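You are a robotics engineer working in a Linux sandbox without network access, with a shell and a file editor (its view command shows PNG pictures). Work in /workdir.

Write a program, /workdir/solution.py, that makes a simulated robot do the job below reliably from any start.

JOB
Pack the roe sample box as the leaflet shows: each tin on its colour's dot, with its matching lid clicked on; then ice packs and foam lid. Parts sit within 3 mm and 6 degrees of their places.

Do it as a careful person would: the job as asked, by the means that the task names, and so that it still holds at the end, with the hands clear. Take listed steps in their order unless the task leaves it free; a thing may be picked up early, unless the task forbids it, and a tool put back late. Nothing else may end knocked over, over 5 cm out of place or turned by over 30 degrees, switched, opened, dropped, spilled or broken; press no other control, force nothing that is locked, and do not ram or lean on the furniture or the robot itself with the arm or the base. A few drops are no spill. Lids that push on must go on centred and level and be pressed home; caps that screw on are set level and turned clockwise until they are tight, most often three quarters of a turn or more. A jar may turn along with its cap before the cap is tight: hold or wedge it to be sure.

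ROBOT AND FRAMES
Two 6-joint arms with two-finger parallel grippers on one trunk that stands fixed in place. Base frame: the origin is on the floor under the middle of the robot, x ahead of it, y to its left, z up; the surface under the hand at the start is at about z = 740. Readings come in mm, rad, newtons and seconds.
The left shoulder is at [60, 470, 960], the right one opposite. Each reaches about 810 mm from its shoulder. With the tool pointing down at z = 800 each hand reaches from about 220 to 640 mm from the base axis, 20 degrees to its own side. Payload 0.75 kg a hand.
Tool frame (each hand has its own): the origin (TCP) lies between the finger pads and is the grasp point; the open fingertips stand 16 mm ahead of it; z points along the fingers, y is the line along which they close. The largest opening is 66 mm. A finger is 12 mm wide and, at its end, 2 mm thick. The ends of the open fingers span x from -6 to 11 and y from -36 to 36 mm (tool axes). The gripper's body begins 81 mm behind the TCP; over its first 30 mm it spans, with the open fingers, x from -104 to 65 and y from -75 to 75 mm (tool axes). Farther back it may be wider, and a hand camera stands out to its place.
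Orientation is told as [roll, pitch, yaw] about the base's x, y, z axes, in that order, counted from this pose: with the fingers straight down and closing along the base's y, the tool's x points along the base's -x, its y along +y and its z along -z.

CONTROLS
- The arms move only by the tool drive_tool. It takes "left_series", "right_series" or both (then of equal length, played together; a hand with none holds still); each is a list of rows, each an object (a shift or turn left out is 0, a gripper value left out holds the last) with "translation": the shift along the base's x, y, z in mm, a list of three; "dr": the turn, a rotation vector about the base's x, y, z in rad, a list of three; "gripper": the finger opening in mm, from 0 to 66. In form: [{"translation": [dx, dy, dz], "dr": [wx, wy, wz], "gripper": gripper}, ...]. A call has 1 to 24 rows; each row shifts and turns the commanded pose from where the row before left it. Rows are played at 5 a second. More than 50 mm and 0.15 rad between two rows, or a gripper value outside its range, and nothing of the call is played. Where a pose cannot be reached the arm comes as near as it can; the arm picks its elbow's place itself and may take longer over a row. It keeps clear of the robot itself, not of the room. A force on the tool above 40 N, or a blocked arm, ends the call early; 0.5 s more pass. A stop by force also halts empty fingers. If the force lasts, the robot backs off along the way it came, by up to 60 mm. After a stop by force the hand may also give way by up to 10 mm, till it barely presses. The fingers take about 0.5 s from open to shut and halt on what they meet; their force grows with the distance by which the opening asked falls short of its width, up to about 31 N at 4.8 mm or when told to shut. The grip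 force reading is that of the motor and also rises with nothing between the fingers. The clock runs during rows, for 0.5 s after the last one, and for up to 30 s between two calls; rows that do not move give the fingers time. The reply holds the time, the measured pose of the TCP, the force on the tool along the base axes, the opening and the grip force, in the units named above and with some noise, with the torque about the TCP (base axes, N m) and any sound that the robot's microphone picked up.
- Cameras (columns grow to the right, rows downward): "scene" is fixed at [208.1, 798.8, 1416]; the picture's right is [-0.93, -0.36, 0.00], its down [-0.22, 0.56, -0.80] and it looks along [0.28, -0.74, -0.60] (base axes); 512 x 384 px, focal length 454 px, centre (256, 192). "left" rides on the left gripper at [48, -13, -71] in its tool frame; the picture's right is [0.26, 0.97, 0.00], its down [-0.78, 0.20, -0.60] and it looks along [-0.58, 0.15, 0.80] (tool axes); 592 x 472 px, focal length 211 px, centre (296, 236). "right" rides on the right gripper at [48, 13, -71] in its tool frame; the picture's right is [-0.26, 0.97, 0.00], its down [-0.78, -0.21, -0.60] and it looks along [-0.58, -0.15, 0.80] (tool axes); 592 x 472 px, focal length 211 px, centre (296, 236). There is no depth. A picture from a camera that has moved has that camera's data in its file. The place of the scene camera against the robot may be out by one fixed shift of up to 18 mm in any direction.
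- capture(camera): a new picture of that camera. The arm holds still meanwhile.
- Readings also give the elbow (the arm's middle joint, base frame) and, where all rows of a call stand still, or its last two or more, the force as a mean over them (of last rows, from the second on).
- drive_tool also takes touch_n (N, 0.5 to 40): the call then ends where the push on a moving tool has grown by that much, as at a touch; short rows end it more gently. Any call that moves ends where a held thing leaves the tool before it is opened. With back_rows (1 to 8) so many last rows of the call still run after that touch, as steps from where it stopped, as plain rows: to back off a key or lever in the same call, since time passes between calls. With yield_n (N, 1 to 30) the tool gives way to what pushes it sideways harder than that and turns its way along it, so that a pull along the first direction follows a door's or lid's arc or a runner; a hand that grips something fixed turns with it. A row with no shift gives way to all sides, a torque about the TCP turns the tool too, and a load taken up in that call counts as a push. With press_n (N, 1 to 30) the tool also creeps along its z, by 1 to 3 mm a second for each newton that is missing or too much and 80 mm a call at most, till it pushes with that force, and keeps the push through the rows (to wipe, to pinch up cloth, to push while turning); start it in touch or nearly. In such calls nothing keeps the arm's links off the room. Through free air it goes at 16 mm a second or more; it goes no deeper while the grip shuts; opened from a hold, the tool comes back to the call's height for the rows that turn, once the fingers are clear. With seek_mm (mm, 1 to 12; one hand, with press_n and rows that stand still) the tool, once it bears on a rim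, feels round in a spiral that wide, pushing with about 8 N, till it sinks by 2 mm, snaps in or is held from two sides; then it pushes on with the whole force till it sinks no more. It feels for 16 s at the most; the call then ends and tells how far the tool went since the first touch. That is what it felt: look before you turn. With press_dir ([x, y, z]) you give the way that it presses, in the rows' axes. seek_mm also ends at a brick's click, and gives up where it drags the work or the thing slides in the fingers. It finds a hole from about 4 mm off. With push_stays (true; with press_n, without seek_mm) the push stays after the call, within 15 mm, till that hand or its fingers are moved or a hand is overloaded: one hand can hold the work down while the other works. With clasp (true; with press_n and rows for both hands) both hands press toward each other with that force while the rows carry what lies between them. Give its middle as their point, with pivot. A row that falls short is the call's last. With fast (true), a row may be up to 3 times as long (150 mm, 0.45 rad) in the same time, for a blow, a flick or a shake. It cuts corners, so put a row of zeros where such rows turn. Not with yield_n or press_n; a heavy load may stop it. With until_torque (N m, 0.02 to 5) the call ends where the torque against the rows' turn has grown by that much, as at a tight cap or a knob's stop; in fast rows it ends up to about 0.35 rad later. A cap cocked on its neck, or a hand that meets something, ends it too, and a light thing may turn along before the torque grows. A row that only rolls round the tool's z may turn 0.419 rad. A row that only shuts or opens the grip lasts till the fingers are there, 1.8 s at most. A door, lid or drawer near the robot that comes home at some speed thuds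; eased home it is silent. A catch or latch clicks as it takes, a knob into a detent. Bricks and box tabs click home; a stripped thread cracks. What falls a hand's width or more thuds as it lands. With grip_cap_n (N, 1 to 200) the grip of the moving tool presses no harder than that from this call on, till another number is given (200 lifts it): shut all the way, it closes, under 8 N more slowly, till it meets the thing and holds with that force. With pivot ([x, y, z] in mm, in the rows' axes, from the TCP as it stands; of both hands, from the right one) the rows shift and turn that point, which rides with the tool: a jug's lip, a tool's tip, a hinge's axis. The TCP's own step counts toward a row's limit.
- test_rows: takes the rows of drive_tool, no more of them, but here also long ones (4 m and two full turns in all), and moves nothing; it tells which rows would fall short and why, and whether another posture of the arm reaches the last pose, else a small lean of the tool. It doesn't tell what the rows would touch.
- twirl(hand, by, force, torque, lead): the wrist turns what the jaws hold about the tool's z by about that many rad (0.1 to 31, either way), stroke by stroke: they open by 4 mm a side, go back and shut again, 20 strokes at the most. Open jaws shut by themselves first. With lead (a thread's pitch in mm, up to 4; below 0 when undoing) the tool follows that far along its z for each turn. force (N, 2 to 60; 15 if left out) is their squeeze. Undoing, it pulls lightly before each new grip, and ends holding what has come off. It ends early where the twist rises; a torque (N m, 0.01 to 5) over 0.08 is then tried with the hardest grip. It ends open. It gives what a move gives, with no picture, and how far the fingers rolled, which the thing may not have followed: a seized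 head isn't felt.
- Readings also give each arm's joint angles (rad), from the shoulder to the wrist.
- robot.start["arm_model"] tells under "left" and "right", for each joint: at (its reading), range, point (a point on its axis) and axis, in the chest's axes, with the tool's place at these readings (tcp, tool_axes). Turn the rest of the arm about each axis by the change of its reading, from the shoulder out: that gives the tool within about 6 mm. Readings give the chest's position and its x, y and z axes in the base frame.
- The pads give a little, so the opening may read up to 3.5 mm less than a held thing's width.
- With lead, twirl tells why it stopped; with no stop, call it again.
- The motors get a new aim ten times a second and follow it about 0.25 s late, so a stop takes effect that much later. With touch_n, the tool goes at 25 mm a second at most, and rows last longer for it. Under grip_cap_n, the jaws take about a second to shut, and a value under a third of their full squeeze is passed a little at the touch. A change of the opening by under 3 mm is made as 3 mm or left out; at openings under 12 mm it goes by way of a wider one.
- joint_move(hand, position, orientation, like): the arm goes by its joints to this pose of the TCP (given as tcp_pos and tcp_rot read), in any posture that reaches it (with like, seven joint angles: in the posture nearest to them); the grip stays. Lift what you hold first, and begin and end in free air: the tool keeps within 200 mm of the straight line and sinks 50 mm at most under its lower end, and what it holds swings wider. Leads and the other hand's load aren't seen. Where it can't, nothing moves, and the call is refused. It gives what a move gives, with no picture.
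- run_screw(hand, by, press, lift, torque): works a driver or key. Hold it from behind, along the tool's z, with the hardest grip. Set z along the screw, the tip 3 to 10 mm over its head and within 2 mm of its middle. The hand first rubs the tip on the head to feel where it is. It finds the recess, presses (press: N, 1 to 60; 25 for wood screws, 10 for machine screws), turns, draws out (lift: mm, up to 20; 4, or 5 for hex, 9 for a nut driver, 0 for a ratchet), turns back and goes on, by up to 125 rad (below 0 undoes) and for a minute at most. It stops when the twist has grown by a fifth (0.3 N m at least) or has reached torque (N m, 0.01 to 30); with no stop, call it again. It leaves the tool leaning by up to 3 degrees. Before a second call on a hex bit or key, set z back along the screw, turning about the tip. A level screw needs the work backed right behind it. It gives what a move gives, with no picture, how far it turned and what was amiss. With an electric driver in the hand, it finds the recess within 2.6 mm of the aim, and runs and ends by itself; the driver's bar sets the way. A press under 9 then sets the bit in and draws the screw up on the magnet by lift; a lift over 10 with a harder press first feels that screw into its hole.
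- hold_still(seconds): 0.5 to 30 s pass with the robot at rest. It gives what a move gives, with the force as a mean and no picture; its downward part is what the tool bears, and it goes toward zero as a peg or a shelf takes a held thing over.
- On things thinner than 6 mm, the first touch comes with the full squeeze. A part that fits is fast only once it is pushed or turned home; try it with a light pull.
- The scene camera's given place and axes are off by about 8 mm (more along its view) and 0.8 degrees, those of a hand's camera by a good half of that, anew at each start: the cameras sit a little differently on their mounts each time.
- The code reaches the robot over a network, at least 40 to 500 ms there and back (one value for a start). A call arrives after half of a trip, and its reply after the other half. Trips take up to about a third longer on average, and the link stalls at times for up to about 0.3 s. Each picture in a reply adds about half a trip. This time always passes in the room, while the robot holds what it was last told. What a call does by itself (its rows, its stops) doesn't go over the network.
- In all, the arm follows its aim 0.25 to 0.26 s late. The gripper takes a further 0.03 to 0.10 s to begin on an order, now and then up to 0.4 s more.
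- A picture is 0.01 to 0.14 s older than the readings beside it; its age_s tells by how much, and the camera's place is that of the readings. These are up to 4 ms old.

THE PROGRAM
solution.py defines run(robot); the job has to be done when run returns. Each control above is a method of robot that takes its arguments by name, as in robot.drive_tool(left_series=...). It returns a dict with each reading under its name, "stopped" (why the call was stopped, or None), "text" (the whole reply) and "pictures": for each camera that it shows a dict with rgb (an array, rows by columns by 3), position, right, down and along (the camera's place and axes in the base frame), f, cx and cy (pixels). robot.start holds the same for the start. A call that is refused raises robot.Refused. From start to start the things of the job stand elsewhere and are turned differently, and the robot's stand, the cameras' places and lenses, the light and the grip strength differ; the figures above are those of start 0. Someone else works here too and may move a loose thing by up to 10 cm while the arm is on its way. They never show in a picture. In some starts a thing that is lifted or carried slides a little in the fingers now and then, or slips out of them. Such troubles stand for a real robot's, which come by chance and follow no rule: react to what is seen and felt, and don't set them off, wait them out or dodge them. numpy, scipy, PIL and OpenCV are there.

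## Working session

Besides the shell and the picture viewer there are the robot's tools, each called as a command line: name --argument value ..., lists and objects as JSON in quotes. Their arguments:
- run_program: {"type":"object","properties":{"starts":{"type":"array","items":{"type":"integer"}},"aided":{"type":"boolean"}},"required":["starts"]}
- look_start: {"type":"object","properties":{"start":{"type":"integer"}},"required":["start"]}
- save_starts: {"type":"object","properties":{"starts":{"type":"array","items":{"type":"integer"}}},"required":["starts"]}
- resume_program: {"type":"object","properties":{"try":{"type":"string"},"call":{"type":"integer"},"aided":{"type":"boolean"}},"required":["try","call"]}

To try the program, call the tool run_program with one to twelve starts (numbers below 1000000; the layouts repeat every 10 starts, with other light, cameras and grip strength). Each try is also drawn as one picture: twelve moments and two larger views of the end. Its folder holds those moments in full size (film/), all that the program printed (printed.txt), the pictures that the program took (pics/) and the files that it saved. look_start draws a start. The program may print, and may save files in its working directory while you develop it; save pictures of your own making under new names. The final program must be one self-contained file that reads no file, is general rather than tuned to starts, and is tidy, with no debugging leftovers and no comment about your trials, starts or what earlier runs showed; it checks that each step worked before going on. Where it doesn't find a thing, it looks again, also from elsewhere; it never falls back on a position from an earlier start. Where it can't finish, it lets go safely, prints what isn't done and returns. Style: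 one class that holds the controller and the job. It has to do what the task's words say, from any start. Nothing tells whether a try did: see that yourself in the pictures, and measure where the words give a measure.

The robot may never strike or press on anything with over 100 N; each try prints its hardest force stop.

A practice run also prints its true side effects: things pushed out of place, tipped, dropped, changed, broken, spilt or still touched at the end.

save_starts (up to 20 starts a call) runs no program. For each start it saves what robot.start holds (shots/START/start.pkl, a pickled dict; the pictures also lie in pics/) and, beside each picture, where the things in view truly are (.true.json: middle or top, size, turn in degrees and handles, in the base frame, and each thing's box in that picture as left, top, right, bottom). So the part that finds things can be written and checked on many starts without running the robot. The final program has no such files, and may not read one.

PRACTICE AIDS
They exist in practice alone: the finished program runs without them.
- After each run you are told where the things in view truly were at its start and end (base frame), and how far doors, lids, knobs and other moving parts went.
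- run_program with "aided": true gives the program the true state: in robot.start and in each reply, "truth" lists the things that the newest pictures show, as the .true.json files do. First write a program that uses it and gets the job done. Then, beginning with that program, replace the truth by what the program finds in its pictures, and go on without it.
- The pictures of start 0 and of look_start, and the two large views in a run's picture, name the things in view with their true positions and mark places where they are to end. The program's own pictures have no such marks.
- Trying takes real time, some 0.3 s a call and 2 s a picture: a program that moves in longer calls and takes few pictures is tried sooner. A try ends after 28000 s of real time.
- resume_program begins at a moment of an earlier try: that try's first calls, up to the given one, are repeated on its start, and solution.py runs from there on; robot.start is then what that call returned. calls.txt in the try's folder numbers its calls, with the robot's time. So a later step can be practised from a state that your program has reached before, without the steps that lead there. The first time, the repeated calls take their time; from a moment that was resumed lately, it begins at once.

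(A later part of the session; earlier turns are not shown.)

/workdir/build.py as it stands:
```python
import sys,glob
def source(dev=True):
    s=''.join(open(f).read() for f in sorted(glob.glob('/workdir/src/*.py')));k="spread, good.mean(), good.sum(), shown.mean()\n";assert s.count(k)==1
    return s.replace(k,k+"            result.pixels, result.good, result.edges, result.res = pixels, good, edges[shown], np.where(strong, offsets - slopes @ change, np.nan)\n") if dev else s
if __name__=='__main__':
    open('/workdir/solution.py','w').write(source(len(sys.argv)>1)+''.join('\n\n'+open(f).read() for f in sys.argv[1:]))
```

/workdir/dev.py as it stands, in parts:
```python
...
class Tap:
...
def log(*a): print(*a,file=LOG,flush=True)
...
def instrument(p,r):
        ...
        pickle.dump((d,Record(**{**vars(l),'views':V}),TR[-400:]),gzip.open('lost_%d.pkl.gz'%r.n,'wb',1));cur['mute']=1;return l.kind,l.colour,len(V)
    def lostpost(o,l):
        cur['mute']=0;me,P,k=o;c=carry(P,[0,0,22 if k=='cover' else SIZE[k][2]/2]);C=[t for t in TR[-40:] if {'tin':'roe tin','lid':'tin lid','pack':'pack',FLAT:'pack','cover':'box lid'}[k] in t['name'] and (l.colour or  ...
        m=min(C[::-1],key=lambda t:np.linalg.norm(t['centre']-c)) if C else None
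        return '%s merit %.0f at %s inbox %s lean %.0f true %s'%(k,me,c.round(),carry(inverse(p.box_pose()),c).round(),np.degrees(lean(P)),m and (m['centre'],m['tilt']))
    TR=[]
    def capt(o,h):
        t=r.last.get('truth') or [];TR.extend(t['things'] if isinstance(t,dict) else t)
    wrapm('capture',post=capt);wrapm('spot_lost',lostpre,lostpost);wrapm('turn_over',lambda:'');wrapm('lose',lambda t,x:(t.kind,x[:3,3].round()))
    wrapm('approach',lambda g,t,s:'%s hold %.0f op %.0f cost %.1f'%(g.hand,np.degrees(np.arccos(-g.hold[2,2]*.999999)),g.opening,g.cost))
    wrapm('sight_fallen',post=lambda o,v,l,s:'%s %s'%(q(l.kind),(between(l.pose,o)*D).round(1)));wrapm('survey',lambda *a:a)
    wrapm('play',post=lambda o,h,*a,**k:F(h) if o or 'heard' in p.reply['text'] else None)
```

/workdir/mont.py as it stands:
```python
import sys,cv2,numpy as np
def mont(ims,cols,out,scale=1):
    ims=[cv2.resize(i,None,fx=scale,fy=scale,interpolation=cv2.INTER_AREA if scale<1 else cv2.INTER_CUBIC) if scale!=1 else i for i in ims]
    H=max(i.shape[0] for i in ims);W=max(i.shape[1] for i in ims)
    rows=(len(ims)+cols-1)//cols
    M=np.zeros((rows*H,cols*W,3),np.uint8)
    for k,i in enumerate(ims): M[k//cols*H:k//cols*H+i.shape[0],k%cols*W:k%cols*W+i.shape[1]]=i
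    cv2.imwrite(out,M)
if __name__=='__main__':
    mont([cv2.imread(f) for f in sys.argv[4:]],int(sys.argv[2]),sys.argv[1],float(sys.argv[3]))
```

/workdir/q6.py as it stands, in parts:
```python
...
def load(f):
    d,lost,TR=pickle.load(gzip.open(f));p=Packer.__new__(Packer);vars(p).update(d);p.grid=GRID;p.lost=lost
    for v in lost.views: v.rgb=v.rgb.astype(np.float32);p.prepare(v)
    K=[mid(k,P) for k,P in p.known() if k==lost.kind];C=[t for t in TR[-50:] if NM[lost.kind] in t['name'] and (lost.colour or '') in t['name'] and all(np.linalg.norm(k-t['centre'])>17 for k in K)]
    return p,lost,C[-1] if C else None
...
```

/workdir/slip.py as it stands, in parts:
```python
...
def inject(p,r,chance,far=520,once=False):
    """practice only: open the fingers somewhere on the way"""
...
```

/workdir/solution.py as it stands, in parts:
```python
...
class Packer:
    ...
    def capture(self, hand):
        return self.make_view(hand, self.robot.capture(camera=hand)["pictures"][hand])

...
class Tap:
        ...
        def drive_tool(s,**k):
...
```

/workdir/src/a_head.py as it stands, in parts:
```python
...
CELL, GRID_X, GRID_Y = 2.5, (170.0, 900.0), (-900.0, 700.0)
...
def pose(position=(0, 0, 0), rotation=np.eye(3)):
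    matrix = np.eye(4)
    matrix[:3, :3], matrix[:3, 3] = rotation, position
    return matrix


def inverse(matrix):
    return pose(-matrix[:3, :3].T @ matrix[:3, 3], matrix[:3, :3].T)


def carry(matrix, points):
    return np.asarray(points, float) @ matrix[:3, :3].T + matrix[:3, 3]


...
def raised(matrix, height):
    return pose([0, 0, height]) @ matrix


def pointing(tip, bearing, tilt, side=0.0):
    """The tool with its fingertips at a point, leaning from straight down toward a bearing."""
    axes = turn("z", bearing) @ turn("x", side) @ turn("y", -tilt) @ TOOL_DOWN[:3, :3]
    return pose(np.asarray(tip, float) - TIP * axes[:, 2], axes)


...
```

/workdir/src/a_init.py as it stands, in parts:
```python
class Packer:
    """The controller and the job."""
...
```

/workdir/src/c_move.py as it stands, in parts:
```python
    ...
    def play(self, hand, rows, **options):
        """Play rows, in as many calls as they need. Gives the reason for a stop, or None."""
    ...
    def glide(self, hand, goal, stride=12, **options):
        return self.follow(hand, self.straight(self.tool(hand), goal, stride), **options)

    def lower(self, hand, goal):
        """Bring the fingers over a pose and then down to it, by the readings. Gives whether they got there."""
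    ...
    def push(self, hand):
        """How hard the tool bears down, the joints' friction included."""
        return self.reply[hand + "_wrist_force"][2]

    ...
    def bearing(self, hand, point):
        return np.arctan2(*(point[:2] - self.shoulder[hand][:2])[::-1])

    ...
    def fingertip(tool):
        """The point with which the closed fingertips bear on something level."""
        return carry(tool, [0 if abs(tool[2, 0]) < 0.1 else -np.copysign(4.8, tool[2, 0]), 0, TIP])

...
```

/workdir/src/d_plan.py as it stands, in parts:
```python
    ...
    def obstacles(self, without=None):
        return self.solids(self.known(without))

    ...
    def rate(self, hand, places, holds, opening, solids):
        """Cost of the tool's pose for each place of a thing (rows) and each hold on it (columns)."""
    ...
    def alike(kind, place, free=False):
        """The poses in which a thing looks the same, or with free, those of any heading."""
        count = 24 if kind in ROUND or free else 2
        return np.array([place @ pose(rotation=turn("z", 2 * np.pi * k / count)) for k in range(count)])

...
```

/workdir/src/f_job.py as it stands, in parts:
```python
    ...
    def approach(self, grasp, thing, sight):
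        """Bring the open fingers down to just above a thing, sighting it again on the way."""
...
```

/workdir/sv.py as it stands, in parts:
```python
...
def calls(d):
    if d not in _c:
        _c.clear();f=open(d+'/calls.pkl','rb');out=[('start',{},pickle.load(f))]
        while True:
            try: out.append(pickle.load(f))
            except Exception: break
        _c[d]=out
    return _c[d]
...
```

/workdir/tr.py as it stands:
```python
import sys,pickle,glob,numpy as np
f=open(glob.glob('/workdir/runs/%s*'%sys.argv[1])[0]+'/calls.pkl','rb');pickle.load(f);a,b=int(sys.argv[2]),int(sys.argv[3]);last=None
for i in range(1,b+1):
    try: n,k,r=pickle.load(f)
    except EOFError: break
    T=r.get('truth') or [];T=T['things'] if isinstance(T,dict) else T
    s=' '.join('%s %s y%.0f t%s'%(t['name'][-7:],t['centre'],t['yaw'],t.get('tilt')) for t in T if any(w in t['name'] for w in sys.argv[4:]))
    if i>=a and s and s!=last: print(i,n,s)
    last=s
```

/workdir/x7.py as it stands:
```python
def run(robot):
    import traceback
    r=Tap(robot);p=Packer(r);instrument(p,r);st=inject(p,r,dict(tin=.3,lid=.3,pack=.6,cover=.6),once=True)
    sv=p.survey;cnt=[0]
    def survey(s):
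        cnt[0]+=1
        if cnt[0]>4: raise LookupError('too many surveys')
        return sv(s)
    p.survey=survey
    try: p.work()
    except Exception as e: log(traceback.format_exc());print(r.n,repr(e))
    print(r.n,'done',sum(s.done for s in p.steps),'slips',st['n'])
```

```bash
cd /workdir; for s in 100 101 102 103; do echo "== $s"; grep -E "INJECT|recover|spot_lost.*merit|RAISED L|draw |turn_over $|survey" runs/032_start$s/log.txt | grep -v "slipped out" | cut -c1-150 | sed "s/RuntimeError//;s/spot_lost//" | head -44; done
```

```text
== 100
0 survey (0.0,)
90 INJECT tin orange lift/row 3
100    tin merit 225 at [345. -52. 759.] inbox [ -50. -147.   19.] lean 0 true ([347.0, -49.0, 757.0], 0)
176 recover ('it does not show in the fingers')
178 recover ('it does not show in the fingers')
180 recover ('it does not show in the fingers')
216    tin merit 216 at [296.   3. 758.] inbox [-105. -196.   18.] lean 1 true ([298.0, 7.0, 757.0], 0)
312 INJECT tin black lift/row 3
322    tin merit 293 at [513. 226. 755.] inbox [-328.   20.   15.] lean 0 true ([515.0, 229.0, 757.0], 0)
478 INJECT lid black lift/row 15
488    lid merit 82 at [406. -93. 808.] inbox [-10. -87.  68.] lean 172 true ([409.0, -89.0, 808.0], 0)
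488 recover ('it was not found where it fell')
496    lid merit 153 at [406. -92. 809.] inbox [-10. -87.  69.] lean 160 true ([409.0, -89.0, 808.0], 0)
499 recover ('something is in the way')
508    lid merit 554 at [403. -90. 807.] inbox [-12. -90.  67.] lean 1 true ([409.0, -89.0, 808.0], 0)
595 INJECT lid orange lift/row 19
602    lid merit 154 at [529.  10. 774.] inbox [-113.   34.   34.] lean 135 true ([529.0, 12.0, 777.0], 133)
== 101
0 survey (0.0,)
119 INJECT tin black lift/row 11
129    tin merit 105 at [486. -33. 797.] inbox [-119.   -9.   57.] lean 40 true ([488.0, -27.0, 786.0], 62)
129 recover ('it was not found where it fell')
133    tin merit 20 at [489. -37. 792.] inbox [-115.   -6.   52.] lean 29 true ([488.0, -27.0, 786.0], 62)
133 recover ('it was not found where it fell')
141    tin merit 0 at [504.  59. 757.] inbox [-211.    8.   17.] lean 3 true ([488.0, -27.0, 786.0], 62)
141 recover ('it was not found where it fell')
186 INJECT tin orange lift/row 3
196    tin merit 261 at [566. 333. 755.] inbox [-484.   71.   15.] lean 0 true ([566.0, 337.0, 757.0], 0)
282 INJECT tin yellow lift/row 9
292    tin merit 168 at [376. -64. 768.] inbox [ -87. -121.   28.] lean 1 true ([375.0, -60.0, 757.0], 0)
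306 recover ('it does not show in the fingers')
336 INJECT tin black lift/row 12
347    tin merit 349 at [491. -28. 785.] inbox [-123.   -5.   45.] lean 66 true ([491.0, -25.0, 786.0], 66)
367 recover ('the fingers did not get round it')
371    tin merit 161 at [489. -27. 781.] inbox [-124.   -7.   41.] lean 66 true ([488.0, -25.0, 786.0], 66)
392 recover ('the fingers did not get round it')
397    tin merit 133 at [487. -27. 780.] inbox [-123.   -9.   40.] lean 66 true ([485.0, -25.0, 786.0], 66)
397 recover ('it was not found where it fell')
401    tin merit 311 at [487. -27. 780.] inbox [-123.   -9.   40.] lean 66 true ([485.0, -25.0, 786.0], 66)
418 recover ('the fingers did not get round it')
423    tin merit 143 at [487. -28. 781.] inbox [-123.   -9.   41.] lean 66 true ([486.0, -25.0, 786.0], 66)
423 recover ('it was not found where it fell')
427    tin merit 329 at [487. -28. 781.] inbox [-123.   -9.   41.] lean 66 true ([486.0, -25.0, 786.0], 66)
444 recover ('the fingers did not get round it')
449    tin merit 121 at [486. -27. 781.] inbox [-124.  -11.   41.] lean 66 true ([485.0, -25.0, 786.0], 66)
449 recover ('it was not found where it fell')
453    tin merit 309 at [486. -27. 781.] inbox [-124.  -11.   41.] lean 66 true ([485.0, -25.0, 786.0], 66)
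472 recover ('the fingers did not get round it')
477    tin merit 115 at [486. -27. 780.] inbox [-124.  -10.   40.] lean 66 true ([484.0, -25.0, 786.0], 67)
477 recover ('it was not found where it fell')
481    tin merit 293 at [486. -27. 779.] inbox [-124.  -10.   39.] lean 66 true ([484.0, -25.0, 786.0], 67)
497 recover ('the fingers did not get round it')
502    tin merit 170 at [488. -30. 784.] inbox [-121.   -9.   44.] lean 60 true ([488.0, -27.0, 787.0], 60)
522 recover ('the fingers did not get round it')
527    tin merit 61 at [470. -31. 807.] inbox [-119.  -27.   67.] lean 104 true ([492.0, -26.0, 786.0], 62)
527 recover ('it was not found where it fell')
531    tin merit 194 at [448. -26. 787.] inbox [-124.  -49.   47.] lean 104 true ([446.0, -24.0, 787.0], 104)
== 102
0 survey (0.0,)
108 recover ('it did not go in')
191 INJECT tin black lift/row 3
201    tin merit 246 at [329. -26. 754.] inbox [ -23. -216.   14.] lean 1 true ([328.0, -28.0, 757.0], 0)
276 INJECT tin yellow lift/row 11
286    tin merit 183 at [496. 154. 761.] inbox [-200.  -47.   21.] lean 0 true ([497.0, 152.0, 757.0], 0)
351 INJECT tin yellow lift/row 8
361    tin merit 166 at [476. 241. 757.] inbox [-287.  -69.   17.] lean 170 true ([476.0, 236.0, 757.0], 180)
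365 recover ('something is in the way')
373    tin merit 257 at [476. 239. 762.] inbox [-285.  -68.   22.] lean 178 true ([476.0, 236.0, 757.0], 180)
384 turn_over 
398    tin merit 144 at [527. 381. 763.] inbox [-427.  -18.   23.] lean 90 true ([530.0, 378.0, 763.0], 90)
398 recover ('it was not found where it fell')
406    tin merit 204 at [527. 381. 763.] inbox [-427.  -18.   23.] lean 90 true ([530.0, 378.0, 763.0], 90)
624 INJECT lid yellow lift/row 3
634    lid merit 387 at [439. 281. 746.] inbox [-329. -108.    6.] lean 0 true ([441.0, 279.0, 746.0], 0)
800 INJECT pack None lift/row 8
811    pack merit 22 at [ 537. -162.  801.] inbox [113. -10.  61.] lean 19 true ([546.0, -174.0, 774.0], 0)
811 recover ('it was not found where it fell')
815    pack merit 15 at [ 558. -169.  805.] inbox [120.  11.  65.] lean 44 true ([546.0, -174.0, 774.0], 0)
815 recover ('it was not found where it fell')
823    pack merit 20 at [ 528. -171.  795.] inbox [122. -18.  55.] lean 28 true ([546.0, -174.0, 774.0], 0)
823 recover ('it was not found where it fell')
823 survey (1.0,)
903 recover ('it was not where it had been seen')
903 survey (1.0,)
982 recover ('it was not where it had been seen')
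982 survey (1.0,)
1061 recover ('it was not where it had been seen')
1061 pick RAISED LookupError('too many surveys')
== 103
0 survey (0.0,)
150 INJECT tin black lift/row 12
160    tin merit 285 at [552. 214. 761.] inbox [-214.   61.   21.] lean 92 true ([557.0, 213.0, 762.0], 92)
172 turn_over 
186    tin merit 197 at [505. 578. 758.] inbox [-578.   12.   18.] lean 0 true ([510.0, 579.0, 757.0], 0)
288 INJECT tin yellow lift/row 18
294    tin merit 94 at [567. 153. 827.] inbox [-153.   75.   87.] lean 15 true ([579.0, 154.0, 819.0], 0)
294 recover ('it was not found where it fell')
298    tin merit 249 at [568. 153. 826.] inbox [-153.   76.   86.] lean 13 true ([579.0, 154.0, 819.0], 0)
303 recover ('it was not where it had been seen')
307    tin merit 189 at [573. 154. 819.] inbox [-155.   81.   79.] lean 2 true ([579.0, 154.0, 819.0], 0)
337 recover ('it did not go in')
409 recover ('it was not where it had been seen')
637 draw ('left', 180)
661 draw ('left', 80)
684 draw ('left', 80)
707 draw ('left', 80)
731 draw ('left', 80)
754 draw ('left', 80)
777 draw ('left', 80)
800 draw ('left', 80)
823 draw ('left', 80)
845 draw ('left', 80)
868 draw ('left', 80)
891 draw ('left', 80)
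913 draw ('left', 80)
935 draw ('left', 80)
957 draw ('left', 80)
979 draw ('left', 80)
1002 draw ('left', 80)
1025 draw ('left', 80)
1048 draw ('left', 80)
1070 draw ('left', 80)
1093 draw ('left', 80)
1117 draw ('left', 80)
1140 draw ('left', 80)
1162 draw ('left', 80)
```

```bash
cd /workdir; for s in 104 105 106 107; do echo "== $s"; grep -E "INJECT|recover|spot_lost.*merit|RAISED L|draw |turn_over $|survey" runs/032_start$s/log.txt | grep -v "slipped out" | cut -c1-150 | sed "s/RuntimeError//;s/spot_lost//" | head -24; done; awk '$1>=625 && $1<=712' runs/032_start103/log.txt | cut -c1-170; python3 tr.py 032_start103 634 700 pack | cut -c1-150 | awk 'NR%2==0' | head -30
```

```text
== 104
0 survey (0.0,)
161    tin merit 327 at [503. -71. 755.] inbox [-227.    7.   15.] lean 1 true ([502.0, -73.0, 757.0], 0)
174 INJECT tin orange lift/row 7
184    tin merit 258 at [497. -82. 754.] inbox [-216.    1.   14.] lean 1 true ([496.0, -85.0, 757.0], 0)
264    tin merit 212 at [513. 223. 759.] inbox [-521.   14.   19.] lean 1 true ([513.0, 222.0, 757.0], 0)
277 recover ('it was not where it had been seen')
347    tin merit 150 at [563. 111. 753.] inbox [-410.   66.   13.] lean 0 true ([563.0, 111.0, 757.0], 0)
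381 INJECT tin black lift/row 8
391    tin merit 134 at [359. -86. 753.] inbox [-212. -138.   13.] lean 0 true ([358.0, -88.0, 757.0], 0)
391 recover ('it was not found where it fell')
399    tin merit 275 at [359. -86. 753.] inbox [-212. -138.   13.] lean 0 true ([358.0, -88.0, 757.0], 0)
516 INJECT lid orange lift/row 11
526    lid merit 64 at [ 463. -372.  767.] inbox [ 73. -32.  27.] lean 131 true ([360.0, 231.0, 746.0], 0)
526 recover ('it was not found where it fell')
534    lid merit 97 at [ 463. -373.  767.] inbox [ 74. -33.  27.] lean 53 true ([360.0, 231.0, 746.0], 0)
== 105
0 survey (0.0,)
114 INJECT tin orange lift/row 8
124    tin merit 176 at [377. -47. 763.] inbox [-100. -159.   23.] lean 179 true ([385.0, -48.0, 757.0], 180)
137 turn_over 
151    tin merit 153 at [526. 398. 764.] inbox [-545.  -10.   24.] lean 90 true ([536.0, 394.0, 763.0], 90)
240 INJECT tin yellow lift/row 9
250    tin merit 143 at [ 419. -107.  765.] inbox [ -39. -117.   25.] lean 178 true ([429.0, -110.0, 757.0], 180)
250 recover ('it was not found where it fell')
258    tin merit 289 at [ 420. -107.  766.] inbox [ -39. -117.   26.] lean 179 true ([429.0, -110.0, 757.0], 180)
269 turn_over 
281    tin merit 253 at [ 414. -108.  765.] inbox [ -38. -122.   25.] lean 178 true ([424.0, -112.0, 757.0], 180)
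292 turn_over 
302    tin merit 68 at [ 626. -364.  755.] inbox [218.  89.  15.] lean 1 true ([634.0, -368.0, 757.0], 0)
302 recover ('it was not found where it fell')
310    tin merit 256 at [ 626. -364.  755.] inbox [218.  89.  15.] lean 1 true ([634.0, -368.0, 757.0], 0)
373 INJECT tin yellow lift/row 9
383    tin merit 24 at [498. -83. 789.] inbox [-63. -39.  49.] lean 44 true ([433.0, -95.0, 762.0], 92)
383 recover ('it was not found where it fell')
391    tin merit 249 at [425. -92. 766.] inbox [ -54. -112.   26.] lean 96 true ([433.0, -95.0, 762.0], 92)
398 recover ('it was not where it had been seen')
407    tin merit 143 at [424. -93. 763.] inbox [ -53. -113.   23.] lean 93 true ([433.0, -95.0, 762.0], 92)
412 recover ('something is in the way')
421    tin merit 177 at [422. -89. 756.] inbox [ -57. -115.   16.] lean 95 true ([433.0, -95.0, 762.0], 92)
433 turn_over 
== 106
0 survey (0.0,)
178 INJECT tin yellow lift/row 3
188    tin merit 192 at [618. 326. 759.] inbox [-380.   67.   19.] lean 0 true ([616.0, 328.0, 757.0], 0)
307 INJECT tin black lift/row 3
313    tin merit 175 at [635. 221. 753.] inbox [-275.   88.   13.] lean 1 true ([632.0, 224.0, 757.0], 0)
379 INJECT lid orange lift/row 3
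389    lid merit 501 at [399.  47. 746.] inbox [ -99. -147.    6.] lean 0 true ([398.0, 49.0, 746.0], 0)
440 INJECT lid orange lift/row 3
450    lid merit 508 at [393. 152. 746.] inbox [-204. -156.    6.] lean 0 true ([391.0, 155.0, 746.0], 0)
638 INJECT lid yellow lift/row 16
648    lid merit 322 at [525. 190. 748.] inbox [-243.  -19.    8.] lean 180 true ([524.0, 193.0, 746.0], 180)
660 turn_over 
674    lid merit 421 at [498. 375. 747.] inbox [-428.  -47.    7.] lean 0 true ([496.0, 377.0, 746.0], 0)
780 INJECT pack None lift/row 8
790    pack lying flat merit 213 at [386.   3. 745.] inbox [ -55. -158.    5.] lean 0 true ([387.0, 9.0, 750.0], 90)
== 107
0 survey (0.0,)
176 INJECT tin black lift/row 11
182    tin merit 47 at [527.   4. 795.] inbox [-62.  27.  55.] lean 42 true ([531.0, -51.0, 771.0], 0)
182 recover ('it was not found where it fell')
186    tin merit 141 at [753.  40. 768.] inbox [-102.  252.   28.] lean 77 true ([608.0, 46.0, 763.0], 91)
625   align True box 0.84/21 cont 0.80/66 held 0.93/77 rel(rad,tan,z) [-0.4 -1.   0. ] lean 0.9 yaw -0.0 inhand [ 5.2 -0.1 45.6] est-true [ 1.5 -0.1 -1. ]
625   insert True
628   sight_seated box 0.83/29 top 0.95/62 [ 0.3  0.1 -1.3  0.7  1.1  0.1] est-true [ 1.2 -0.3 -1.3]
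628 pick 
628   choose_thing pack None [618.   7.] left cost 18.6 tilt 35
628 approach left hold 35 op 0 cost 18.6
632   learn pack 0.80/90/1.00 sur 1.3 step [-0.4 -1.  -0.8 -0.  -0.4  0.3]
634   learn pack 0.75/77/0.92 sur 0.8 step [ 0.1 -0.  -0.2 -0.1 -0.3 -0. ]
637   learn pack 0.96/49/0.46 sur 0.5 step [-0.1 -0.1  0.3  0.1  0.   0.3]
637 draw ('left', 180)
641   lower True [ 0.8 -0.6 -1.   0.1  0.1  0. ] F[ 2. -2.  3.] op0.0  
644 look_round [599.85 185.06 740.  ]
653 pick 
653   choose_thing pack None [607. 106.] left cost 11.3 tilt 48
653 approach left hold 48 op 0 cost 11.3
656   learn pack 0.92/83/0.80 sur 1.1 step [ 0.3 -0.3 -0.4 -0.1 -0.4 -0.3]
658   learn pack 0.92/77/0.75 sur 0.9 step [ 0.6 -0.4 -0.2 -0.2 -0.2 -0.1]
661   learn pack 0.91/70/0.69 sur 0.4 step [-0.4  0.4  0.2 -0.1 -0.   0.1]
661 draw ('left', 80)
664   lower True [-0.3 -0.1  0.4 -0.1 -0.2 -0.1] F[-10.   3.   5.] op0.0  
667 look_round [600.92 186.02 740.  ]
676 pick 
676   choose_thing pack None [607. 106.] left cost 11.3 tilt 48
676 approach left hold 48 op 0 cost 11.3
679   learn pack 0.89/80/0.80 sur 1.1 step [ 0.3 -0.4 -0.6 -0.1 -0.3 -0.3]
681   learn pack 0.94/79/0.75 sur 0.7 step [ 0.1 -0.2 -0.2 -0.1 -0.2  0.1]
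684   learn pack 0.92/73/0.71 sur 0.3 step [ 0.1  0.3  0.2 -0.1 -0.  -0. ]
684 draw ('left', 80)
687   lower True [-0.6 -0.6  0.7  0.3  0.4 -0.1] F[-16.   5.   5.] op0.0  
690 look_round [600.95 185.85 740.  ]
699 pick 
699   choose_thing pack None [607. 106.] left cost 11.3 tilt 48
699 approach left hold 48 op 0 cost 11.3
702   learn pack 0.97/87/0.80 sur 1.2 step [ 0.4 -0.5 -0.5 -0.1 -0.4 -0.3]
704   learn pack 0.92/77/0.75 sur 0.1 step [-0.  -0.  -0.1 -0.  -0.   0.1]
707   learn pack 0.94/72/0.69 sur 0.5 step [ 0.2  0.1  0.1 -0.1 -0.1 -0. ]
707 draw ('left', 80)
711   lower True [-0.8 -0.1 -0.1 -0.4 -0.4 -0.4] F[ 3. -0.  4.] op0.0  
643 drive_tool ce pack [496.0, -122.0, 774.0] y1 t0 ce pack [612.0, 107.0, 760.0] y-86 t0
666 drive_tool ce pack [496.0, -122.0, 774.0] y1 t0 ce pack [612.0, 107.0, 760.0] y-86 t0
```

```bash
cd /workdir; python3 cl.py 032_start103 638 645 | cut -c1-230; python3 cl.py 032_start103 662 668 | cut -c1-230; grep -n "draw" runs/031_start63/log.txt runs/025_start53/log.txt runs/021_start23/log.txt; cat tr.py; cat rec.py | head -20
```

```text
638 left 2 sum [  2.  -3. -10.] {} t 887.9 [615.7, 60.7, 808.8] op 0.0 21.5 F [-17.0, 11.0, 4.0] None []
639 left 1 sum [ 3. -3.  0.] {} t 888.7 [619.0, 57.0, 808.6] op 0.0 21.0 F [-21.8, 14.1, 3.8] None []
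640 left 1 sum [-1.  0. -4.] {} t 889.5 [619.4, 56.6, 807.5] op 0.0 21.3 F [-7.3, 3.6, 4.2] None []
641 left 1 sum [-1.  1. -3.] {} t 890.3 [619.2, 56.8, 803.2] op 0.0 21.4 F [2.5, -1.8, 2.7] None []
642 left 6 sum [0 0 0] {'press_n': 4, 'press_dir': [0, 0, -1]} t 892.1 [621.0, 55.3, 802.7] op 0.0 21.8 F [-4.9, 3.9, 8.5] None []
643 left 23 sum [-18. 179.   0.] {'press_n': 4, 'press_dir': [0, 0, -1]} t 897.3 [596.6, 232.1, 763.0] op 0.0 20.9 F [12.1, -2.5, -4.7] None []
644 left 9 sum [ 5. -0. 75.] {} t 899.7 [598.6, 232.3, 827.4] op 0.0 20.6 F [6.0, -1.8, -7.3] None []
645 left 11 sum [ -6.   3. 117.] {} t 902.5 [598.1, 232.8, 962.1] op 0.0 20.7 F [-24.4, 5.4, -4.5] None []
662 left 1 sum [ 4. -1.  0.] {} t 927.8 [618.3, 166.5, 819.7] op 0.0 18.8 F [-18.7, 4.8, 3.0] None []
663 left 2 sum [ -1.   0. -10.] {} t 928.8 [617.1, 166.8, 810.6] op 0.0 18.7 F [-11.2, 3.9, 4.2] None []
664 left 2 sum [ 0.  0. -8.] {} t 929.9 [617.0, 166.7, 802.8] op 0.0 18.5 F [-10.0, 3.2, 4.9] None []
665 left 6 sum [0 0 0] {'press_n': 4, 'press_dir': [0, 0, -1]} t 931.7 [619.2, 165.4, 801.7] op 0.0 18.5 F [-14.5, 4.1, 9.1] None []
666 left 11 sum [-6. 80.  0.] {'press_n': 4, 'press_dir': [0, 0, -1]} t 934.5 [612.5, 245.6, 766.7] op 0.0 18.7 F [7.4, -2.1, -0.3] None []
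667 left 9 sum [-1.  1. 70.] {} t 936.9 [609.3, 246.0, 823.2] op 0.0 19.1 F [18.6, -2.7, -7.5] None []
668 left 13 sum [-15. -13. 137.] {} t 940.1 [598.4, 236.0, 967.5] op 0.0 18.3 F [-15.3, 4.2, -5.9] None []
runs/031_start63/log.txt:386:589 draw ('left', 180)
runs/025_start53/log.txt:353:525 draw ('left', 180)
runs/021_start23/log.txt:334:517 draw ('left', 180)
import sys,pickle,glob,numpy as np
f=open(glob.glob('/workdir/runs/%s*'%sys.argv[1])[0]+'/calls.pkl','rb');pickle.load(f);a,b=int(sys.argv[2]),int(sys.argv[3]);last=None
for i in range(1,b+1):
    try: n,k,r=pickle.load(f)
    except EOFError: break
    T=r.get('truth') or [];T=T['things'] if isinstance(T,dict) else T
    s=' '.join('%s %s y%.0f t%s'%(t['name'][-7:],t['centre'],t['yaw'],t.get('tilt')) for t in T if any(w in t['name'] for w in sys.argv[4:]))
    if i>=a and s and s!=last: print(i,n,s)
    last=s
import pickle,sys,cv2,numpy as np,glob
from mont import mont
def load(d):
    d=glob.glob('/workdir/runs/%s*'%d)[0] if not d.startswith('/') else d
    f=open(d+'/calls.pkl','rb');out=[('start',{},pickle.load(f))]
    while True:
        try: n,k,r=pickle.load(f)
        except Exception: return out
        for p in r['pictures'].values(): p['rgb']=cv2.imdecode(p['rgb'],1)
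        out.append((n,k,r))
if __name__=='__main__':
    C=load(sys.argv[1]);ims=[]
    for n in map(int,sys.argv[4:]):
        while C[n][0]!='capture': n-=1
        im=np.ascontiguousarray(list(C[n][2]['pictures'].values())[0]['rgb'][:340,60:520,::-1] if sys.argv[3][0]=='c' else list(C[n][2]['pictures'].values())[0]['rgb'][...,::-1]);cv2.putText(im,str(n),(4,20),0,.7,(255,0,255),2);ims.append(im)
    mont(ims,int(sys.argv[2]),'/workdir/v/a.png',float(sys.argv[3].lstrip('c')))
```

```bash
cd /workdir; cat > x10.py <<'E'
import numpy as np
def run(robot):
    def P():
        r=robot.capture(camera='scene');T=r['truth'];T=T['things'] if isinstance(T,dict) else T
        return [(t['centre'],t['yaw'],t['tilt']) for t in T if 'pack' in t['name'] and t['centre'][0]>560]
    def go(rows,**k):
        r=robot.drive_tool(left_series=rows,**k);print(r['left_tcp_pos'],r['left_wrist_force'],r['stopped'],P())
    N,step,back,n,m=map(float,open('/workdir/resume.txt').read().split())
    b={'press_n':N,'press_dir':[0,0,-1]}
    if back: go([{'translation':[0,0,5]},{'translation':[.075*back,-back,0]},{},{'translation':[0,0,-5]}])
    go([{}]*6,**b)
    for i in range(int(m)): go([{'translation':[-.075*step,step,0]}]*int(n),**b)
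E
cp x10.py solution.py; echo "4 8 0 1 5" > resume.txt
```

```text
(no output)
```

resume_program --try "032_start103" --call 664 --aided true

```text
start 103: the program ran to its end; ended at 937 s after 12 calls; force stops 0; side effects: none; picture: runs/033_start103/film.png
truly, at the start (base frame, mm): orange roe tin middle [567.0, 361.0, 757.0], turned -89.0 degrees; orange roe tin middle [643.0, 422.0, 757.0], turned -177.0 degrees; black roe tin middle [495.0, 331.0, 757.0], turned 146.0 degrees; black roe tin middle [731.0, 272.0, 757.0], turned -8.0 degrees; yellow roe tin middle [564.0, 471.0, 757.0], turned 108.0 degrees; yellow roe tin middle [301.0, 168.0, 757.0], turned -118.0 degrees; small ice pack middle [275.0, -104.0, 760.0], turned 105.0 degrees; small ice pack middle [623.0, 6.0, 760.0], turned -85.0 degrees; foam box lid middle [459.0, -408.0, 762.0], turned -131.0 degrees; orange tin lid middle [310.0, 293.0, 746.0], turned 178.0 degrees; orange tin lid middle [329.0, 63.0, 746.0], turned 107.0 degrees; black tin lid middle [350.0, 421.0, 746.0], turned -12.0 degrees; black tin lid middle [400.0, 239.0, 746.0], turned -98.0 degrees; yellow tin lid middle [488.0, 207.0, 746.0], turned 84.0 degrees; yellow tin lid middle [403.0, 339.0, 746.0], turned -21.0 degrees; foam sample box middle [495.0, 0.0, 771.0], turned -90.0 degrees
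truly, at the end (base frame, mm): orange roe tin middle [459.0, 71.0, 771.0], turned -105.0 degrees; orange roe tin middle [528.0, 71.0, 771.0], turned 139.0 degrees; black roe tin middle [459.0, 0.0, 771.0], turned -34.0 degrees; black roe tin middle [529.0, 2.0, 771.0], turned -38.0 degrees; yellow roe tin middle [460.0, -70.0, 771.0], turned 105.0 degrees; yellow roe tin middle [530.0, -68.0, 771.0], turned -160.0 degrees; small ice pack middle [496.0, -122.0, 774.0], turned 1.0 degrees; small ice pack middle [612.0, 107.0, 760.0], turned -86.0 degrees; foam box lid middle [459.0, -408.0, 762.0], turned -131.0 degrees; orange tin lid middle [528.0, 71.0, 784.0], turned -121.0 degrees; orange tin lid middle [459.0, 71.0, 784.0], turned 122.0 degrees; black tin lid middle [529.0, 2.0, 784.0], turned -131.0 degrees; black tin lid middle [459.0, 0.0, 784.0], turned -84.0 degrees; yellow tin lid middle [530.0, -68.0, 785.0], turned 129.0 degrees; yellow tin lid middle [460.0, -70.0, 784.0], turned 41.0 degrees; foam sample box middle [494.0, 1.0, 771.0], turned -89.0 degrees
[619.4, 165.4, 801.6] [-14.5, 4.7, 8.9] None [([613.0, 107.0, 760.0], -86.0, 0)]
[621.2, 169.6, 801.6] [13.5, -4.7, 4.1] None [([613.0, 107.0, 760.0], -86.0, 0)]
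[621.8, 176.4, 801.3] [14.2, -4.5, 4.7] None [([612.0, 107.0, 760.0], -86.0, 0)]
[616.7, 188.6, 789.0] [7.3, -2.5, -0.5] None [([612.0, 107.0, 760.0], -86.0, 0)]
[616.4, 197.4, 784.7] [7.1, -2.0, -0.8] None [([612.0, 107.0, 760.0], -86.0, 0)]
[614.8, 205.8, 780.1] [11.2, -3.4, -3.9] None [([612.0, 107.0, 760.0], -86.0, 0)]
```

```bash
cd /workdir; echo "10 8 25 2 4" > resume.txt; for r in 031_start63 025_start53 021_start23; do grep -A4 -E "draw \(" runs/$r/log.txt | grep -E "choose_thing|draw"; done; grep -A8 -E "draw \(" runs/0[012]*_start{3,13,33,43}/log.txt 2>/dev/null | grep -E "choose_thing pack|draw" | cut -c1-120
```

```text
589 draw ('left', 180)
603   choose_thing pack None [602. 171.] left cost 7.0 tilt 25
525 draw ('left', 180)
540   choose_thing pack None [602. 176.] left cost 6.2 tilt 25
517 draw ('left', 180)
529   choose_thing pack None [602. 174.] left cost 6.4 tilt 25
runs/020_start3/log.txt:117 draw ('left', 180)
runs/020_start3/log.txt-130   choose_thing pack None [600. 175.] left cost 6.4 tilt 25
```

resume_program --try "032_start103" --call 664 --aided true

```text
start 103: the program ran to its end; ended at 938 s after 12 calls; force stops 0; side effects: none; picture: runs/034_start103/film.png
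truly, at the start (base frame, mm): orange roe tin middle [567.0, 361.0, 757.0], turned -89.0 degrees; orange roe tin middle [643.0, 422.0, 757.0], turned -177.0 degrees; black roe tin middle [495.0, 331.0, 757.0], turned 146.0 degrees; black roe tin middle [731.0, 272.0, 757.0], turned -8.0 degrees; yellow roe tin middle [564.0, 471.0, 757.0], turned 108.0 degrees; yellow roe tin middle [301.0, 168.0, 757.0], turned -118.0 degrees; small ice pack middle [275.0, -104.0, 760.0], turned 105.0 degrees; small ice pack middle [623.0, 6.0, 760.0], turned -85.0 degrees; foam box lid middle [459.0, -408.0, 762.0], turned -131.0 degrees; orange tin lid middle [310.0, 293.0, 746.0], turned 178.0 degrees; orange tin lid middle [329.0, 63.0, 746.0], turned 107.0 degrees; black tin lid middle [350.0, 421.0, 746.0], turned -12.0 degrees; black tin lid middle [400.0, 239.0, 746.0], turned -98.0 degrees; yellow tin lid middle [488.0, 207.0, 746.0], turned 84.0 degrees; yellow tin lid middle [403.0, 339.0, 746.0], turned -21.0 degrees; foam sample box middle [495.0, 0.0, 771.0], turned -90.0 degrees
truly, at the end (base frame, mm): orange roe tin middle [459.0, 71.0, 771.0], turned -105.0 degrees; orange roe tin middle [528.0, 71.0, 771.0], turned 139.0 degrees; black roe tin middle [459.0, 0.0, 771.0], turned -34.0 degrees; black roe tin middle [529.0, 2.0, 771.0], turned -38.0 degrees; yellow roe tin middle [460.0, -70.0, 771.0], turned 105.0 degrees; yellow roe tin middle [530.0, -68.0, 771.0], turned -160.0 degrees; small ice pack middle [496.0, -122.0, 774.0], turned 1.0 degrees; small ice pack middle [626.0, 119.0, 760.0], turned -65.0 degrees; foam box lid middle [459.0, -408.0, 762.0], turned -131.0 degrees; orange tin lid middle [528.0, 71.0, 784.0], turned -121.0 degrees;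 orange tin lid middle [459.0, 71.0, 784.0], turned 122.0 degrees; black tin lid middle [529.0, 2.0, 784.0], turned -131.0 degrees; black tin lid middle [459.0, 0.0, 784.0], turned -84.0 degrees; yellow tin lid middle [530.0, -68.0, 785.0], turned 129.0 degrees; yellow tin lid middle [460.0, -70.0, 784.0], turned 41.0 degrees; foam sample box middle [494.0, 1.0, 771.0], turned -89.0 degrees
[617.9, 141.0, 802.2] [-17.1, 6.3, 5.5] None [([612.0, 107.0, 760.0], -86.0, 0)]
[623.1, 138.7, 801.7] [-13.9, 4.5, 12.3] None [([613.0, 107.0, 760.0], -86.0, 0)]
[624.0, 148.0, 801.5] [15.1, -6.1, 7.4] None [([613.0, 107.0, 760.0], -86.0, 0)]
[624.7, 168.7, 796.4] [13.6, -5.8, 8.5] None [([614.0, 109.0, 760.0], -81.0, 2)]
[619.8, 189.6, 778.1] [3.8, -1.4, 2.6] None [([626.0, 119.0, 760.0], -65.0, 0)]
[617.4, 205.2, 768.7] [3.6, -1.7, 1.8] None [([626.0, 119.0, 760.0], -65.0, 0)]
```

```bash
cd /workdir; cat > /tmp/t.py <<'E'
import pickle,glob,numpy as np
from scipy.spatial.transform import Rotation as R
np.set_printoptions(suppress=True,precision=2,linewidth=200)
for d in sorted(glob.glob('/workdir/runs/0[23]*')):
    try: L=open(d+'/log.txt').read()
    except: continue
    if ' draw (' not in L: continue
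    f=open(d+'/calls.pkl','rb');pickle.load(f);i=0;c=0
    while c<3:
        try: n,k,r=pickle.load(f)
        except Exception: break
        i+=1
        if k.get('press_n')==4:
            h=[x for x in('left','right') if x+'_series' in k][0]
            M=R.from_euler('xyz',r[h+'_tcp_rot']).as_matrix()@np.diag([-1,1,-1])
            print(d[-12:],i,h,len(k[h+'_series']),r[h+'_tcp_pos'],'zrow',M[2],'F',r[h+'_wrist_force'],'xaxis',M[:2,0]);c+=len(k[h+'_series'])>6
E
python3 /tmp/t.py
```

```text
s/020_start3 122 left 6 [628.0, 63.3, 801.3] zrow [-0.37 -0.54 -0.76] F [-17.3, 9.5, 9.4] xaxis [-0.93  0.01]
s/020_start3 123 left 23 [612.5, 224.4, 799.8] zrow [-0.38 -0.55 -0.74] F [11.0, -6.0, 8.2] xaxis [-0.92  0.01]
/021_start23 521 left 6 [621.6, 55.7, 802.9] zrow [-0.59 -0.03 -0.81] F [-17.4, 11.6, 8.2] xaxis [-0.47  0.65]
/021_start23 522 left 23 [606.8, 216.7, 801.6] zrow [-0.61 -0.02 -0.79] F [10.6, -5.9, 7.9] xaxis [-0.45  0.65]
/025_start53 529 left 6 [628.5, 65.5, 801.8] zrow [-0.36 -0.54 -0.76] F [-17.1, 10.7, 9.2] xaxis [-0.93  0.  ]
/025_start53 530 left 23 [612.3, 226.5, 799.8] zrow [-0.38 -0.55 -0.74] F [11.7, -6.6, 8.2] xaxis [-0.93  0.01]
/031_start63 592 left 6 [621.4, 54.7, 802.9] zrow [-0.61 -0.03 -0.79] F [-11.5, 7.3, 8.2] xaxis [-0.46  0.64]
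/031_start63 593 left 23 [606.8, 214.7, 801.7] zrow [-0.63 -0.02 -0.78] F [10.5, -7.0, 8.4] xaxis [-0.44  0.64]
032_start103 642 left 6 [621.0, 55.3, 802.7] zrow [-0.6  -0.02 -0.8 ] F [-4.9, 3.9, 8.5] xaxis [-0.47  0.65]
032_start103 643 left 23 [596.6, 232.1, 763.0] zrow [-0.59 -0.04 -0.81] F [12.1, -2.5, -4.7] xaxis [-0.48  0.65]
032_start103 665 left 6 [619.2, 165.4, 801.7] zrow [-0.58 -0.52 -0.63] F [-14.5, 4.1, 9.1] xaxis [-0.74  0.34]
032_start103 666 left 11 [612.5, 245.6, 766.7] zrow [-0.57 -0.51 -0.64] F [7.4, -2.1, -0.3] xaxis [-0.74  0.35]
032_start103 688 left 6 [621.4, 164.0, 801.8] zrow [-0.57 -0.52 -0.64] F [-3.4, 0.5, 6.9] xaxis [-0.75  0.34]
032_start103 689 left 11 [613.7, 243.4, 767.6] zrow [-0.57 -0.51 -0.65] F [0.8, 0.1, 2.6] xaxis [-0.75  0.35]
```

```bash
cd /workdir; cat st.py; cat x9.py
```

```text
# st.py RUN: replay a recorded run, pickling the state at the start of each go
import sys,os,pickle,glob,types,cv2,gzip
def main(d):
    D=glob.glob('/workdir/runs/%s*'%d)[0];src=sorted(glob.glob('/workdir/keep/src_%s/*.py'%d[:3]));G={}
    exec(''.join(open(f).read() for f in src),G)
    class Replay:
        Refused=KeyError
        def __init__(s): s.f=open(D+'/calls.pkl','rb');s.start=pickle.load(s.f);s.n=0
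        def __getattr__(s,name):
            def call(**k):
                n,kk,r=pickle.load(s.f);s.n+=1;assert n==name,(s.n,n,name)
                for p in r['pictures'].values(): p['rgb']=cv2.imdecode(p['rgb'],1)
                return r
            return call
    r=Replay();p=G['Packer'](r);g=p.go_on;os.makedirs(D+'/states',exist_ok=True)
    def go_on(go):
        if r.n: pickle.dump({k:v for k,v in vars(p).items() if k not in('robot','grid') and not isinstance(v,types.FunctionType)},gzip.open(D+'/states/%d.pkl.gz'%r.n,'wb',1))
        g(go)
    p.go_on=go_on
    try: p.work()
    except EOFError: pass
    print(d,sorted(int(f.split('.')[0]) for f in os.listdir(D+'/states')))
if __name__=='__main__':
    from multiprocessing import Pool
    Pool(2).map(main,sys.argv[1:],1)
def bench(p,r,offs):
    step=p.due()[0];h=p.held.hand;res=[];jig=[0];fo=p.follow
    def follow(*a,**k):
        jig[0]+='press_n' in k;return fo(*a,**k)
    p.follow=follow
    nm={'cover':'box lid','pack':'pack'}[step.kind]
    for off in offs:
        ways=[(c.min(),s,pl[c.argmin()]) for s in p.due() for pl,c in [p.rate_seat(h,s,inverse(p.held.pose)[None])]];_,step,place=min(ways,key=lambda w:w[0])
        seat=pose([off[0],off[1],0])@inverse(p.box_pose())@place@pose(rotation=turn('z',np.radians(off[2])));jig[0]=0;log(r.n,'TRIAL',off)
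        try: ok=p.insert(step,seat)
        except RuntimeError as e: ok=str(e)[-12:]
        step.thing,step.release,step.found=p.held,p.tool(h),step.seat;p.let_go(step.opening);good=p.check_seat(h,step)
        T=r.last['truth'];T=T['things'] if isinstance(T,dict) else T;B=[t for t in T if 'sample' in t['name']][0];c=min([t for t in T if nm in t['name']],key=lambda t:np.hypot(*(p.box_pose()@step.seat)[:2,3]-t['centre'][:2]))
        print(off,ok,'jig',jig[0],'seen',good,'true',(np.array(c['centre'])-B['centre']).astype(int),c['tilt'],'x %.1f'%step.thing.pose[0,3])
        for _ in range(4):
            try: p.take_back(step);break
            except RuntimeError as e: print(e);p.check_seat(h,step)
def run(robot):
    import traceback,gzip,glob
    d,n,*opt=open('/workdir/resume.txt').read().split()
    r=Tap(robot);p=Packer.__new__(Packer);vars(p).update(pickle.load(gzip.open(glob.glob('/workdir/runs/%s*'%d)[0]+'/states/%s.pkl.gz'%n)))
    x,y=np.meshgrid(np.arange(*GRID_X,CELL),np.arange(*GRID_Y,CELL),indexing='ij');p.grid=np.dstack([x,y,0*x]);p.robot=r
    instrument(p,r)
    try:
        if not p.held: p.pick()
        bench(p,r,eval(''.join(opt)))
    except Exception as e: log(traceback.format_exc());print(r.n,repr(e))
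```

```bash
cd /workdir; export OMP_NUM_THREADS=1; cp slip.py x7.py keep/src_032/ 2>/dev/null; mv keep/src_032/slip.py keep/src_032/slip.txt; mv keep/src_032/x7.py keep/src_032/x7.txt; python3 - <<'E'
s=open('st.py').read()
s=s.replace("""    def go_on(go):""","""    K='/workdir/keep/src_%s/'%d[:3]
    if os.path.exists(K+'slip.txt'):
        G['log']=lambda *a:None;exec(open(K+'slip.txt').read(),G);x=open(K+'x7.txt').read();exec(x[x.index('inject(p'):].split('\\n')[0],G,{'p':p,'r':r})
    def go_on(go):""").replace("    except EOFError: pass\n","    except EOFError: pass\n    except Exception as e: print(repr(e))\n").replace("print(d,sorted(int(f.split('.')[0]) for f in os.listdir(D+'/states')))","print(d,sorted(int(f.split('.')[0]) for f in os.listdir(D+'/states'))[-14:])")
open('st.py','w').write(s)
E
time timeout 570 python3 st.py 032_start103 032_start100 032_start107 032_start106
```

```text
real	5m5.107s
user	8m31.449s
sys	0m2.743s
```

```bash
cd /workdir; for s in 103 100 107 106; do ls runs/032_start$s/states | sort -n | sed 's/.pkl.gz//' | tr '\n' ' ' | cut -c1-420; echo; done; tail -5 st.py; (OMP_NUM_THREADS=1 nohup python3 st.py 032_start101 032_start102 032_start105 032_start104 > /tmp/st.out 2>&1 &)
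```

```text
78 90 107 108 119 136 137 148 150 151 172 178 186 196 214 215 228 245 246 257 274 275 286 288 289 294 303 318 337 356 357 369 386 395 409 421 437 446 457 473 482 494 511 519 531 547 556 567 586 595 609 627 628 653 676 699 723 746 769 792 815 837 860 883 905 927 949 971 994 1017 1040 1062 1085 1109 1132 1154 

77 88 90 91 100 110 127 128 139 156 157 172 176 178 180 190 203 204 205 216 228 245 246 258 267 280 297 298 310 312 313 322 333 343 355 372 373 385 394 406 425 427 439 455 464 476 478 479 488 499 519 535 544 557 573 581 593 595 596 

77 87 104 105 116 133 134 145 162 163 174 176 177 182 

77 88 105 106 117 134 135 146 164 165 176 178 179 188 199 209 222 239 240 254 263 275 292 293 305 307 308 313 323 333 346 363 364 377 379 380 389 401 417 426 438 440 441 450 462 479 487 498 515 524 535 552 561 574 585 598 614 621 636 638 639 660 666 674 686 696 709 725 733 745 763 764 778 780 781 

    except Exception as e: print(repr(e))
    print(d,sorted(int(f.split('.')[0]) for f in os.listdir(D+'/states'))[-14:])
if __name__=='__main__':
    from multiprocessing import Pool
    Pool(2).map(main,sys.argv[1:],1)
```

```bash
cd /workdir; cat > x11.py <<'E'
def run(robot):
    import traceback,gzip,glob
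    d,n,*opt=open('/workdir/resume.txt').read().split()
    r=Tap(robot);p=Packer.__new__(Packer);vars(p).update(pickle.load(gzip.open(glob.glob('/workdir/runs/%s*'%d)[0]+'/states/%s.pkl.gz'%n)))
    x,y=np.meshgrid(np.arange(*GRID_X,CELL),np.arange(*GRID_Y,CELL),indexing='ij');p.grid=np.dstack([x,y,0*x]);p.robot=r
    instrument(p,r);h='left'
    def P():
        p.capture(h);T=r.last['truth'];T=T['things'] if isinstance(T,dict) else T
        t=[t for t in T if 'pack' in t['name'] and t['centre'][0]>560][0];return np.r_[t['centre'][:2],t['yaw']]
    try:
      for twist,tilt,side,N,way in eval(''.join(opt)):
        th=[t for t in p.things if t.kind=='pack'][0];start=[s for s in p.alike('pack',th.pose) if s[1,0]<0][0];D=(-25,0,40)
        tip=carry(start,D);hold=inverse(start)@pointing(tip,p.bearing(h,tip)+np.radians(twist),np.radians(tilt),np.radians(side))
        if np.isinf(p.rate(h,start[None],hold[None],0,p.obstacles(th))): print(twist,tilt,side,'no');continue
        p.approach(Record(hand=h,place=start,hold=hold,opening=0),th,p.sight_again)
        tool=th.pose@hold;p.lower(h,raised(pose(carry(th.pose,D)-p.fingertip(tool))@tool,2));a=P()
        bear={"press_n":N,"press_dir":[0,0,-1]};t0=inverse(th.pose)@p.tool(h);p.play(h,[{}]*6,**bear);t1=p.tool(h)
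        p.play(h,[{"translation":(-th.pose[:3,0]*8*way).tolist()}]*4+[{}],**bear);t2=p.tool(h);b=P();F=p.push(h)
        print(twist,tilt,side,N,'z',t1[2,:3],'tip',p.fingertip(t0).round(),p.fingertip(inverse(th.pose)@t1).round(),'tool',(t2-t1)[:3,3].round(),'pack',b-a,F)
        p.glide(h,raised(p.tool(h),60),stride=8,rest=1);th.pose=pose([*(b-a)[:2],0])@th.pose
    except Exception as e: log(traceback.format_exc());print(r.n,repr(e))
E
python3 build.py dev.py x11.py; echo "032_start103 653 [(0,35,0,4,1),(0,35,0,8,-1),(0,45,0,4,1),(0,55,0,4,-1),(-20,45,20,4,1),(-20,45,20,10,1),(-40,25,30,4,-1),(-40,25,30,8,1),(20,35,-10,4,-1),(-20,35,10,4,1),(0,25,0,4,1),(-20,45,-20,4,1),(-40,25,-30,4,1),(-40,35,-30,4,-1)]" > resume.txt
```

```text
(no output)
```

resume_program --try "032_start103" --call 653 --aided true

```text
start 103: the program ran to its end; ended at 914 s after 0 calls; force stops 0; side effects: none; picture: runs/035_start103/film.png
truly, at the start (base frame, mm): orange roe tin middle [567.0, 361.0, 757.0], turned -89.0 degrees; orange roe tin middle [643.0, 422.0, 757.0], turned -177.0 degrees; black roe tin middle [495.0, 331.0, 757.0], turned 146.0 degrees; black roe tin middle [731.0, 272.0, 757.0], turned -8.0 degrees; yellow roe tin middle [564.0, 471.0, 757.0], turned 108.0 degrees; yellow roe tin middle [301.0, 168.0, 757.0], turned -118.0 degrees; small ice pack middle [275.0, -104.0, 760.0], turned 105.0 degrees; small ice pack middle [623.0, 6.0, 760.0], turned -85.0 degrees; foam box lid middle [459.0, -408.0, 762.0], turned -131.0 degrees; orange tin lid middle [310.0, 293.0, 746.0], turned 178.0 degrees; orange tin lid middle [329.0, 63.0, 746.0], turned 107.0 degrees; black tin lid middle [350.0, 421.0, 746.0], turned -12.0 degrees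; black tin lid middle [400.0, 239.0, 746.0], turned -98.0 degrees; yellow tin lid middle [488.0, 207.0, 746.0], turned 84.0 degrees; yellow tin lid middle [403.0, 339.0, 746.0], turned -21.0 degrees; foam sample box middle [495.0, 0.0, 771.0], turned -90.0 degrees
truly, at the end (base frame, mm): orange roe tin middle [459.0, 71.0, 771.0], turned -105.0 degrees; orange roe tin middle [528.0, 71.0, 771.0], turned 139.0 degrees; black roe tin middle [459.0, 0.0, 771.0], turned -34.0 degrees; black roe tin middle [529.0, 2.0, 771.0], turned -38.0 degrees; yellow roe tin middle [460.0, -70.0, 771.0], turned 105.0 degrees; yellow roe tin middle [530.0, -68.0, 771.0], turned -160.0 degrees; small ice pack middle [496.0, -122.0, 774.0], turned 1.0 degrees; small ice pack middle [612.0, 107.0, 760.0], turned -86.0 degrees; foam box lid middle [459.0, -408.0, 762.0], turned -131.0 degrees; orange tin lid middle [528.0, 71.0, 784.0], turned -121.0 degrees; orange tin lid middle [459.0, 71.0, 784.0], turned 122.0 degrees; black tin lid middle [529.0, 2.0, 784.0], turned -131.0 degrees; black tin lid middle [459.0, 0.0, 784.0], turned -84.0 degrees; yellow tin lid middle [530.0, -68.0, 785.0], turned 129.0 degrees; yellow tin lid middle [460.0, -70.0, 784.0], turned 41.0 degrees; foam sample box middle [494.0, 1.0, 771.0], turned -89.0 degrees
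0 35 0 no
0 35 0 no
0 45 0 no
0 55 0 no
-20 45 20 no
-20 45 20 no
-40 25 30 no
-40 25 30 no
20 35 -10 no
-20 35 10 no
0 AttributeError("'types.SimpleNamespace' object has no attribute 'cost'")
```

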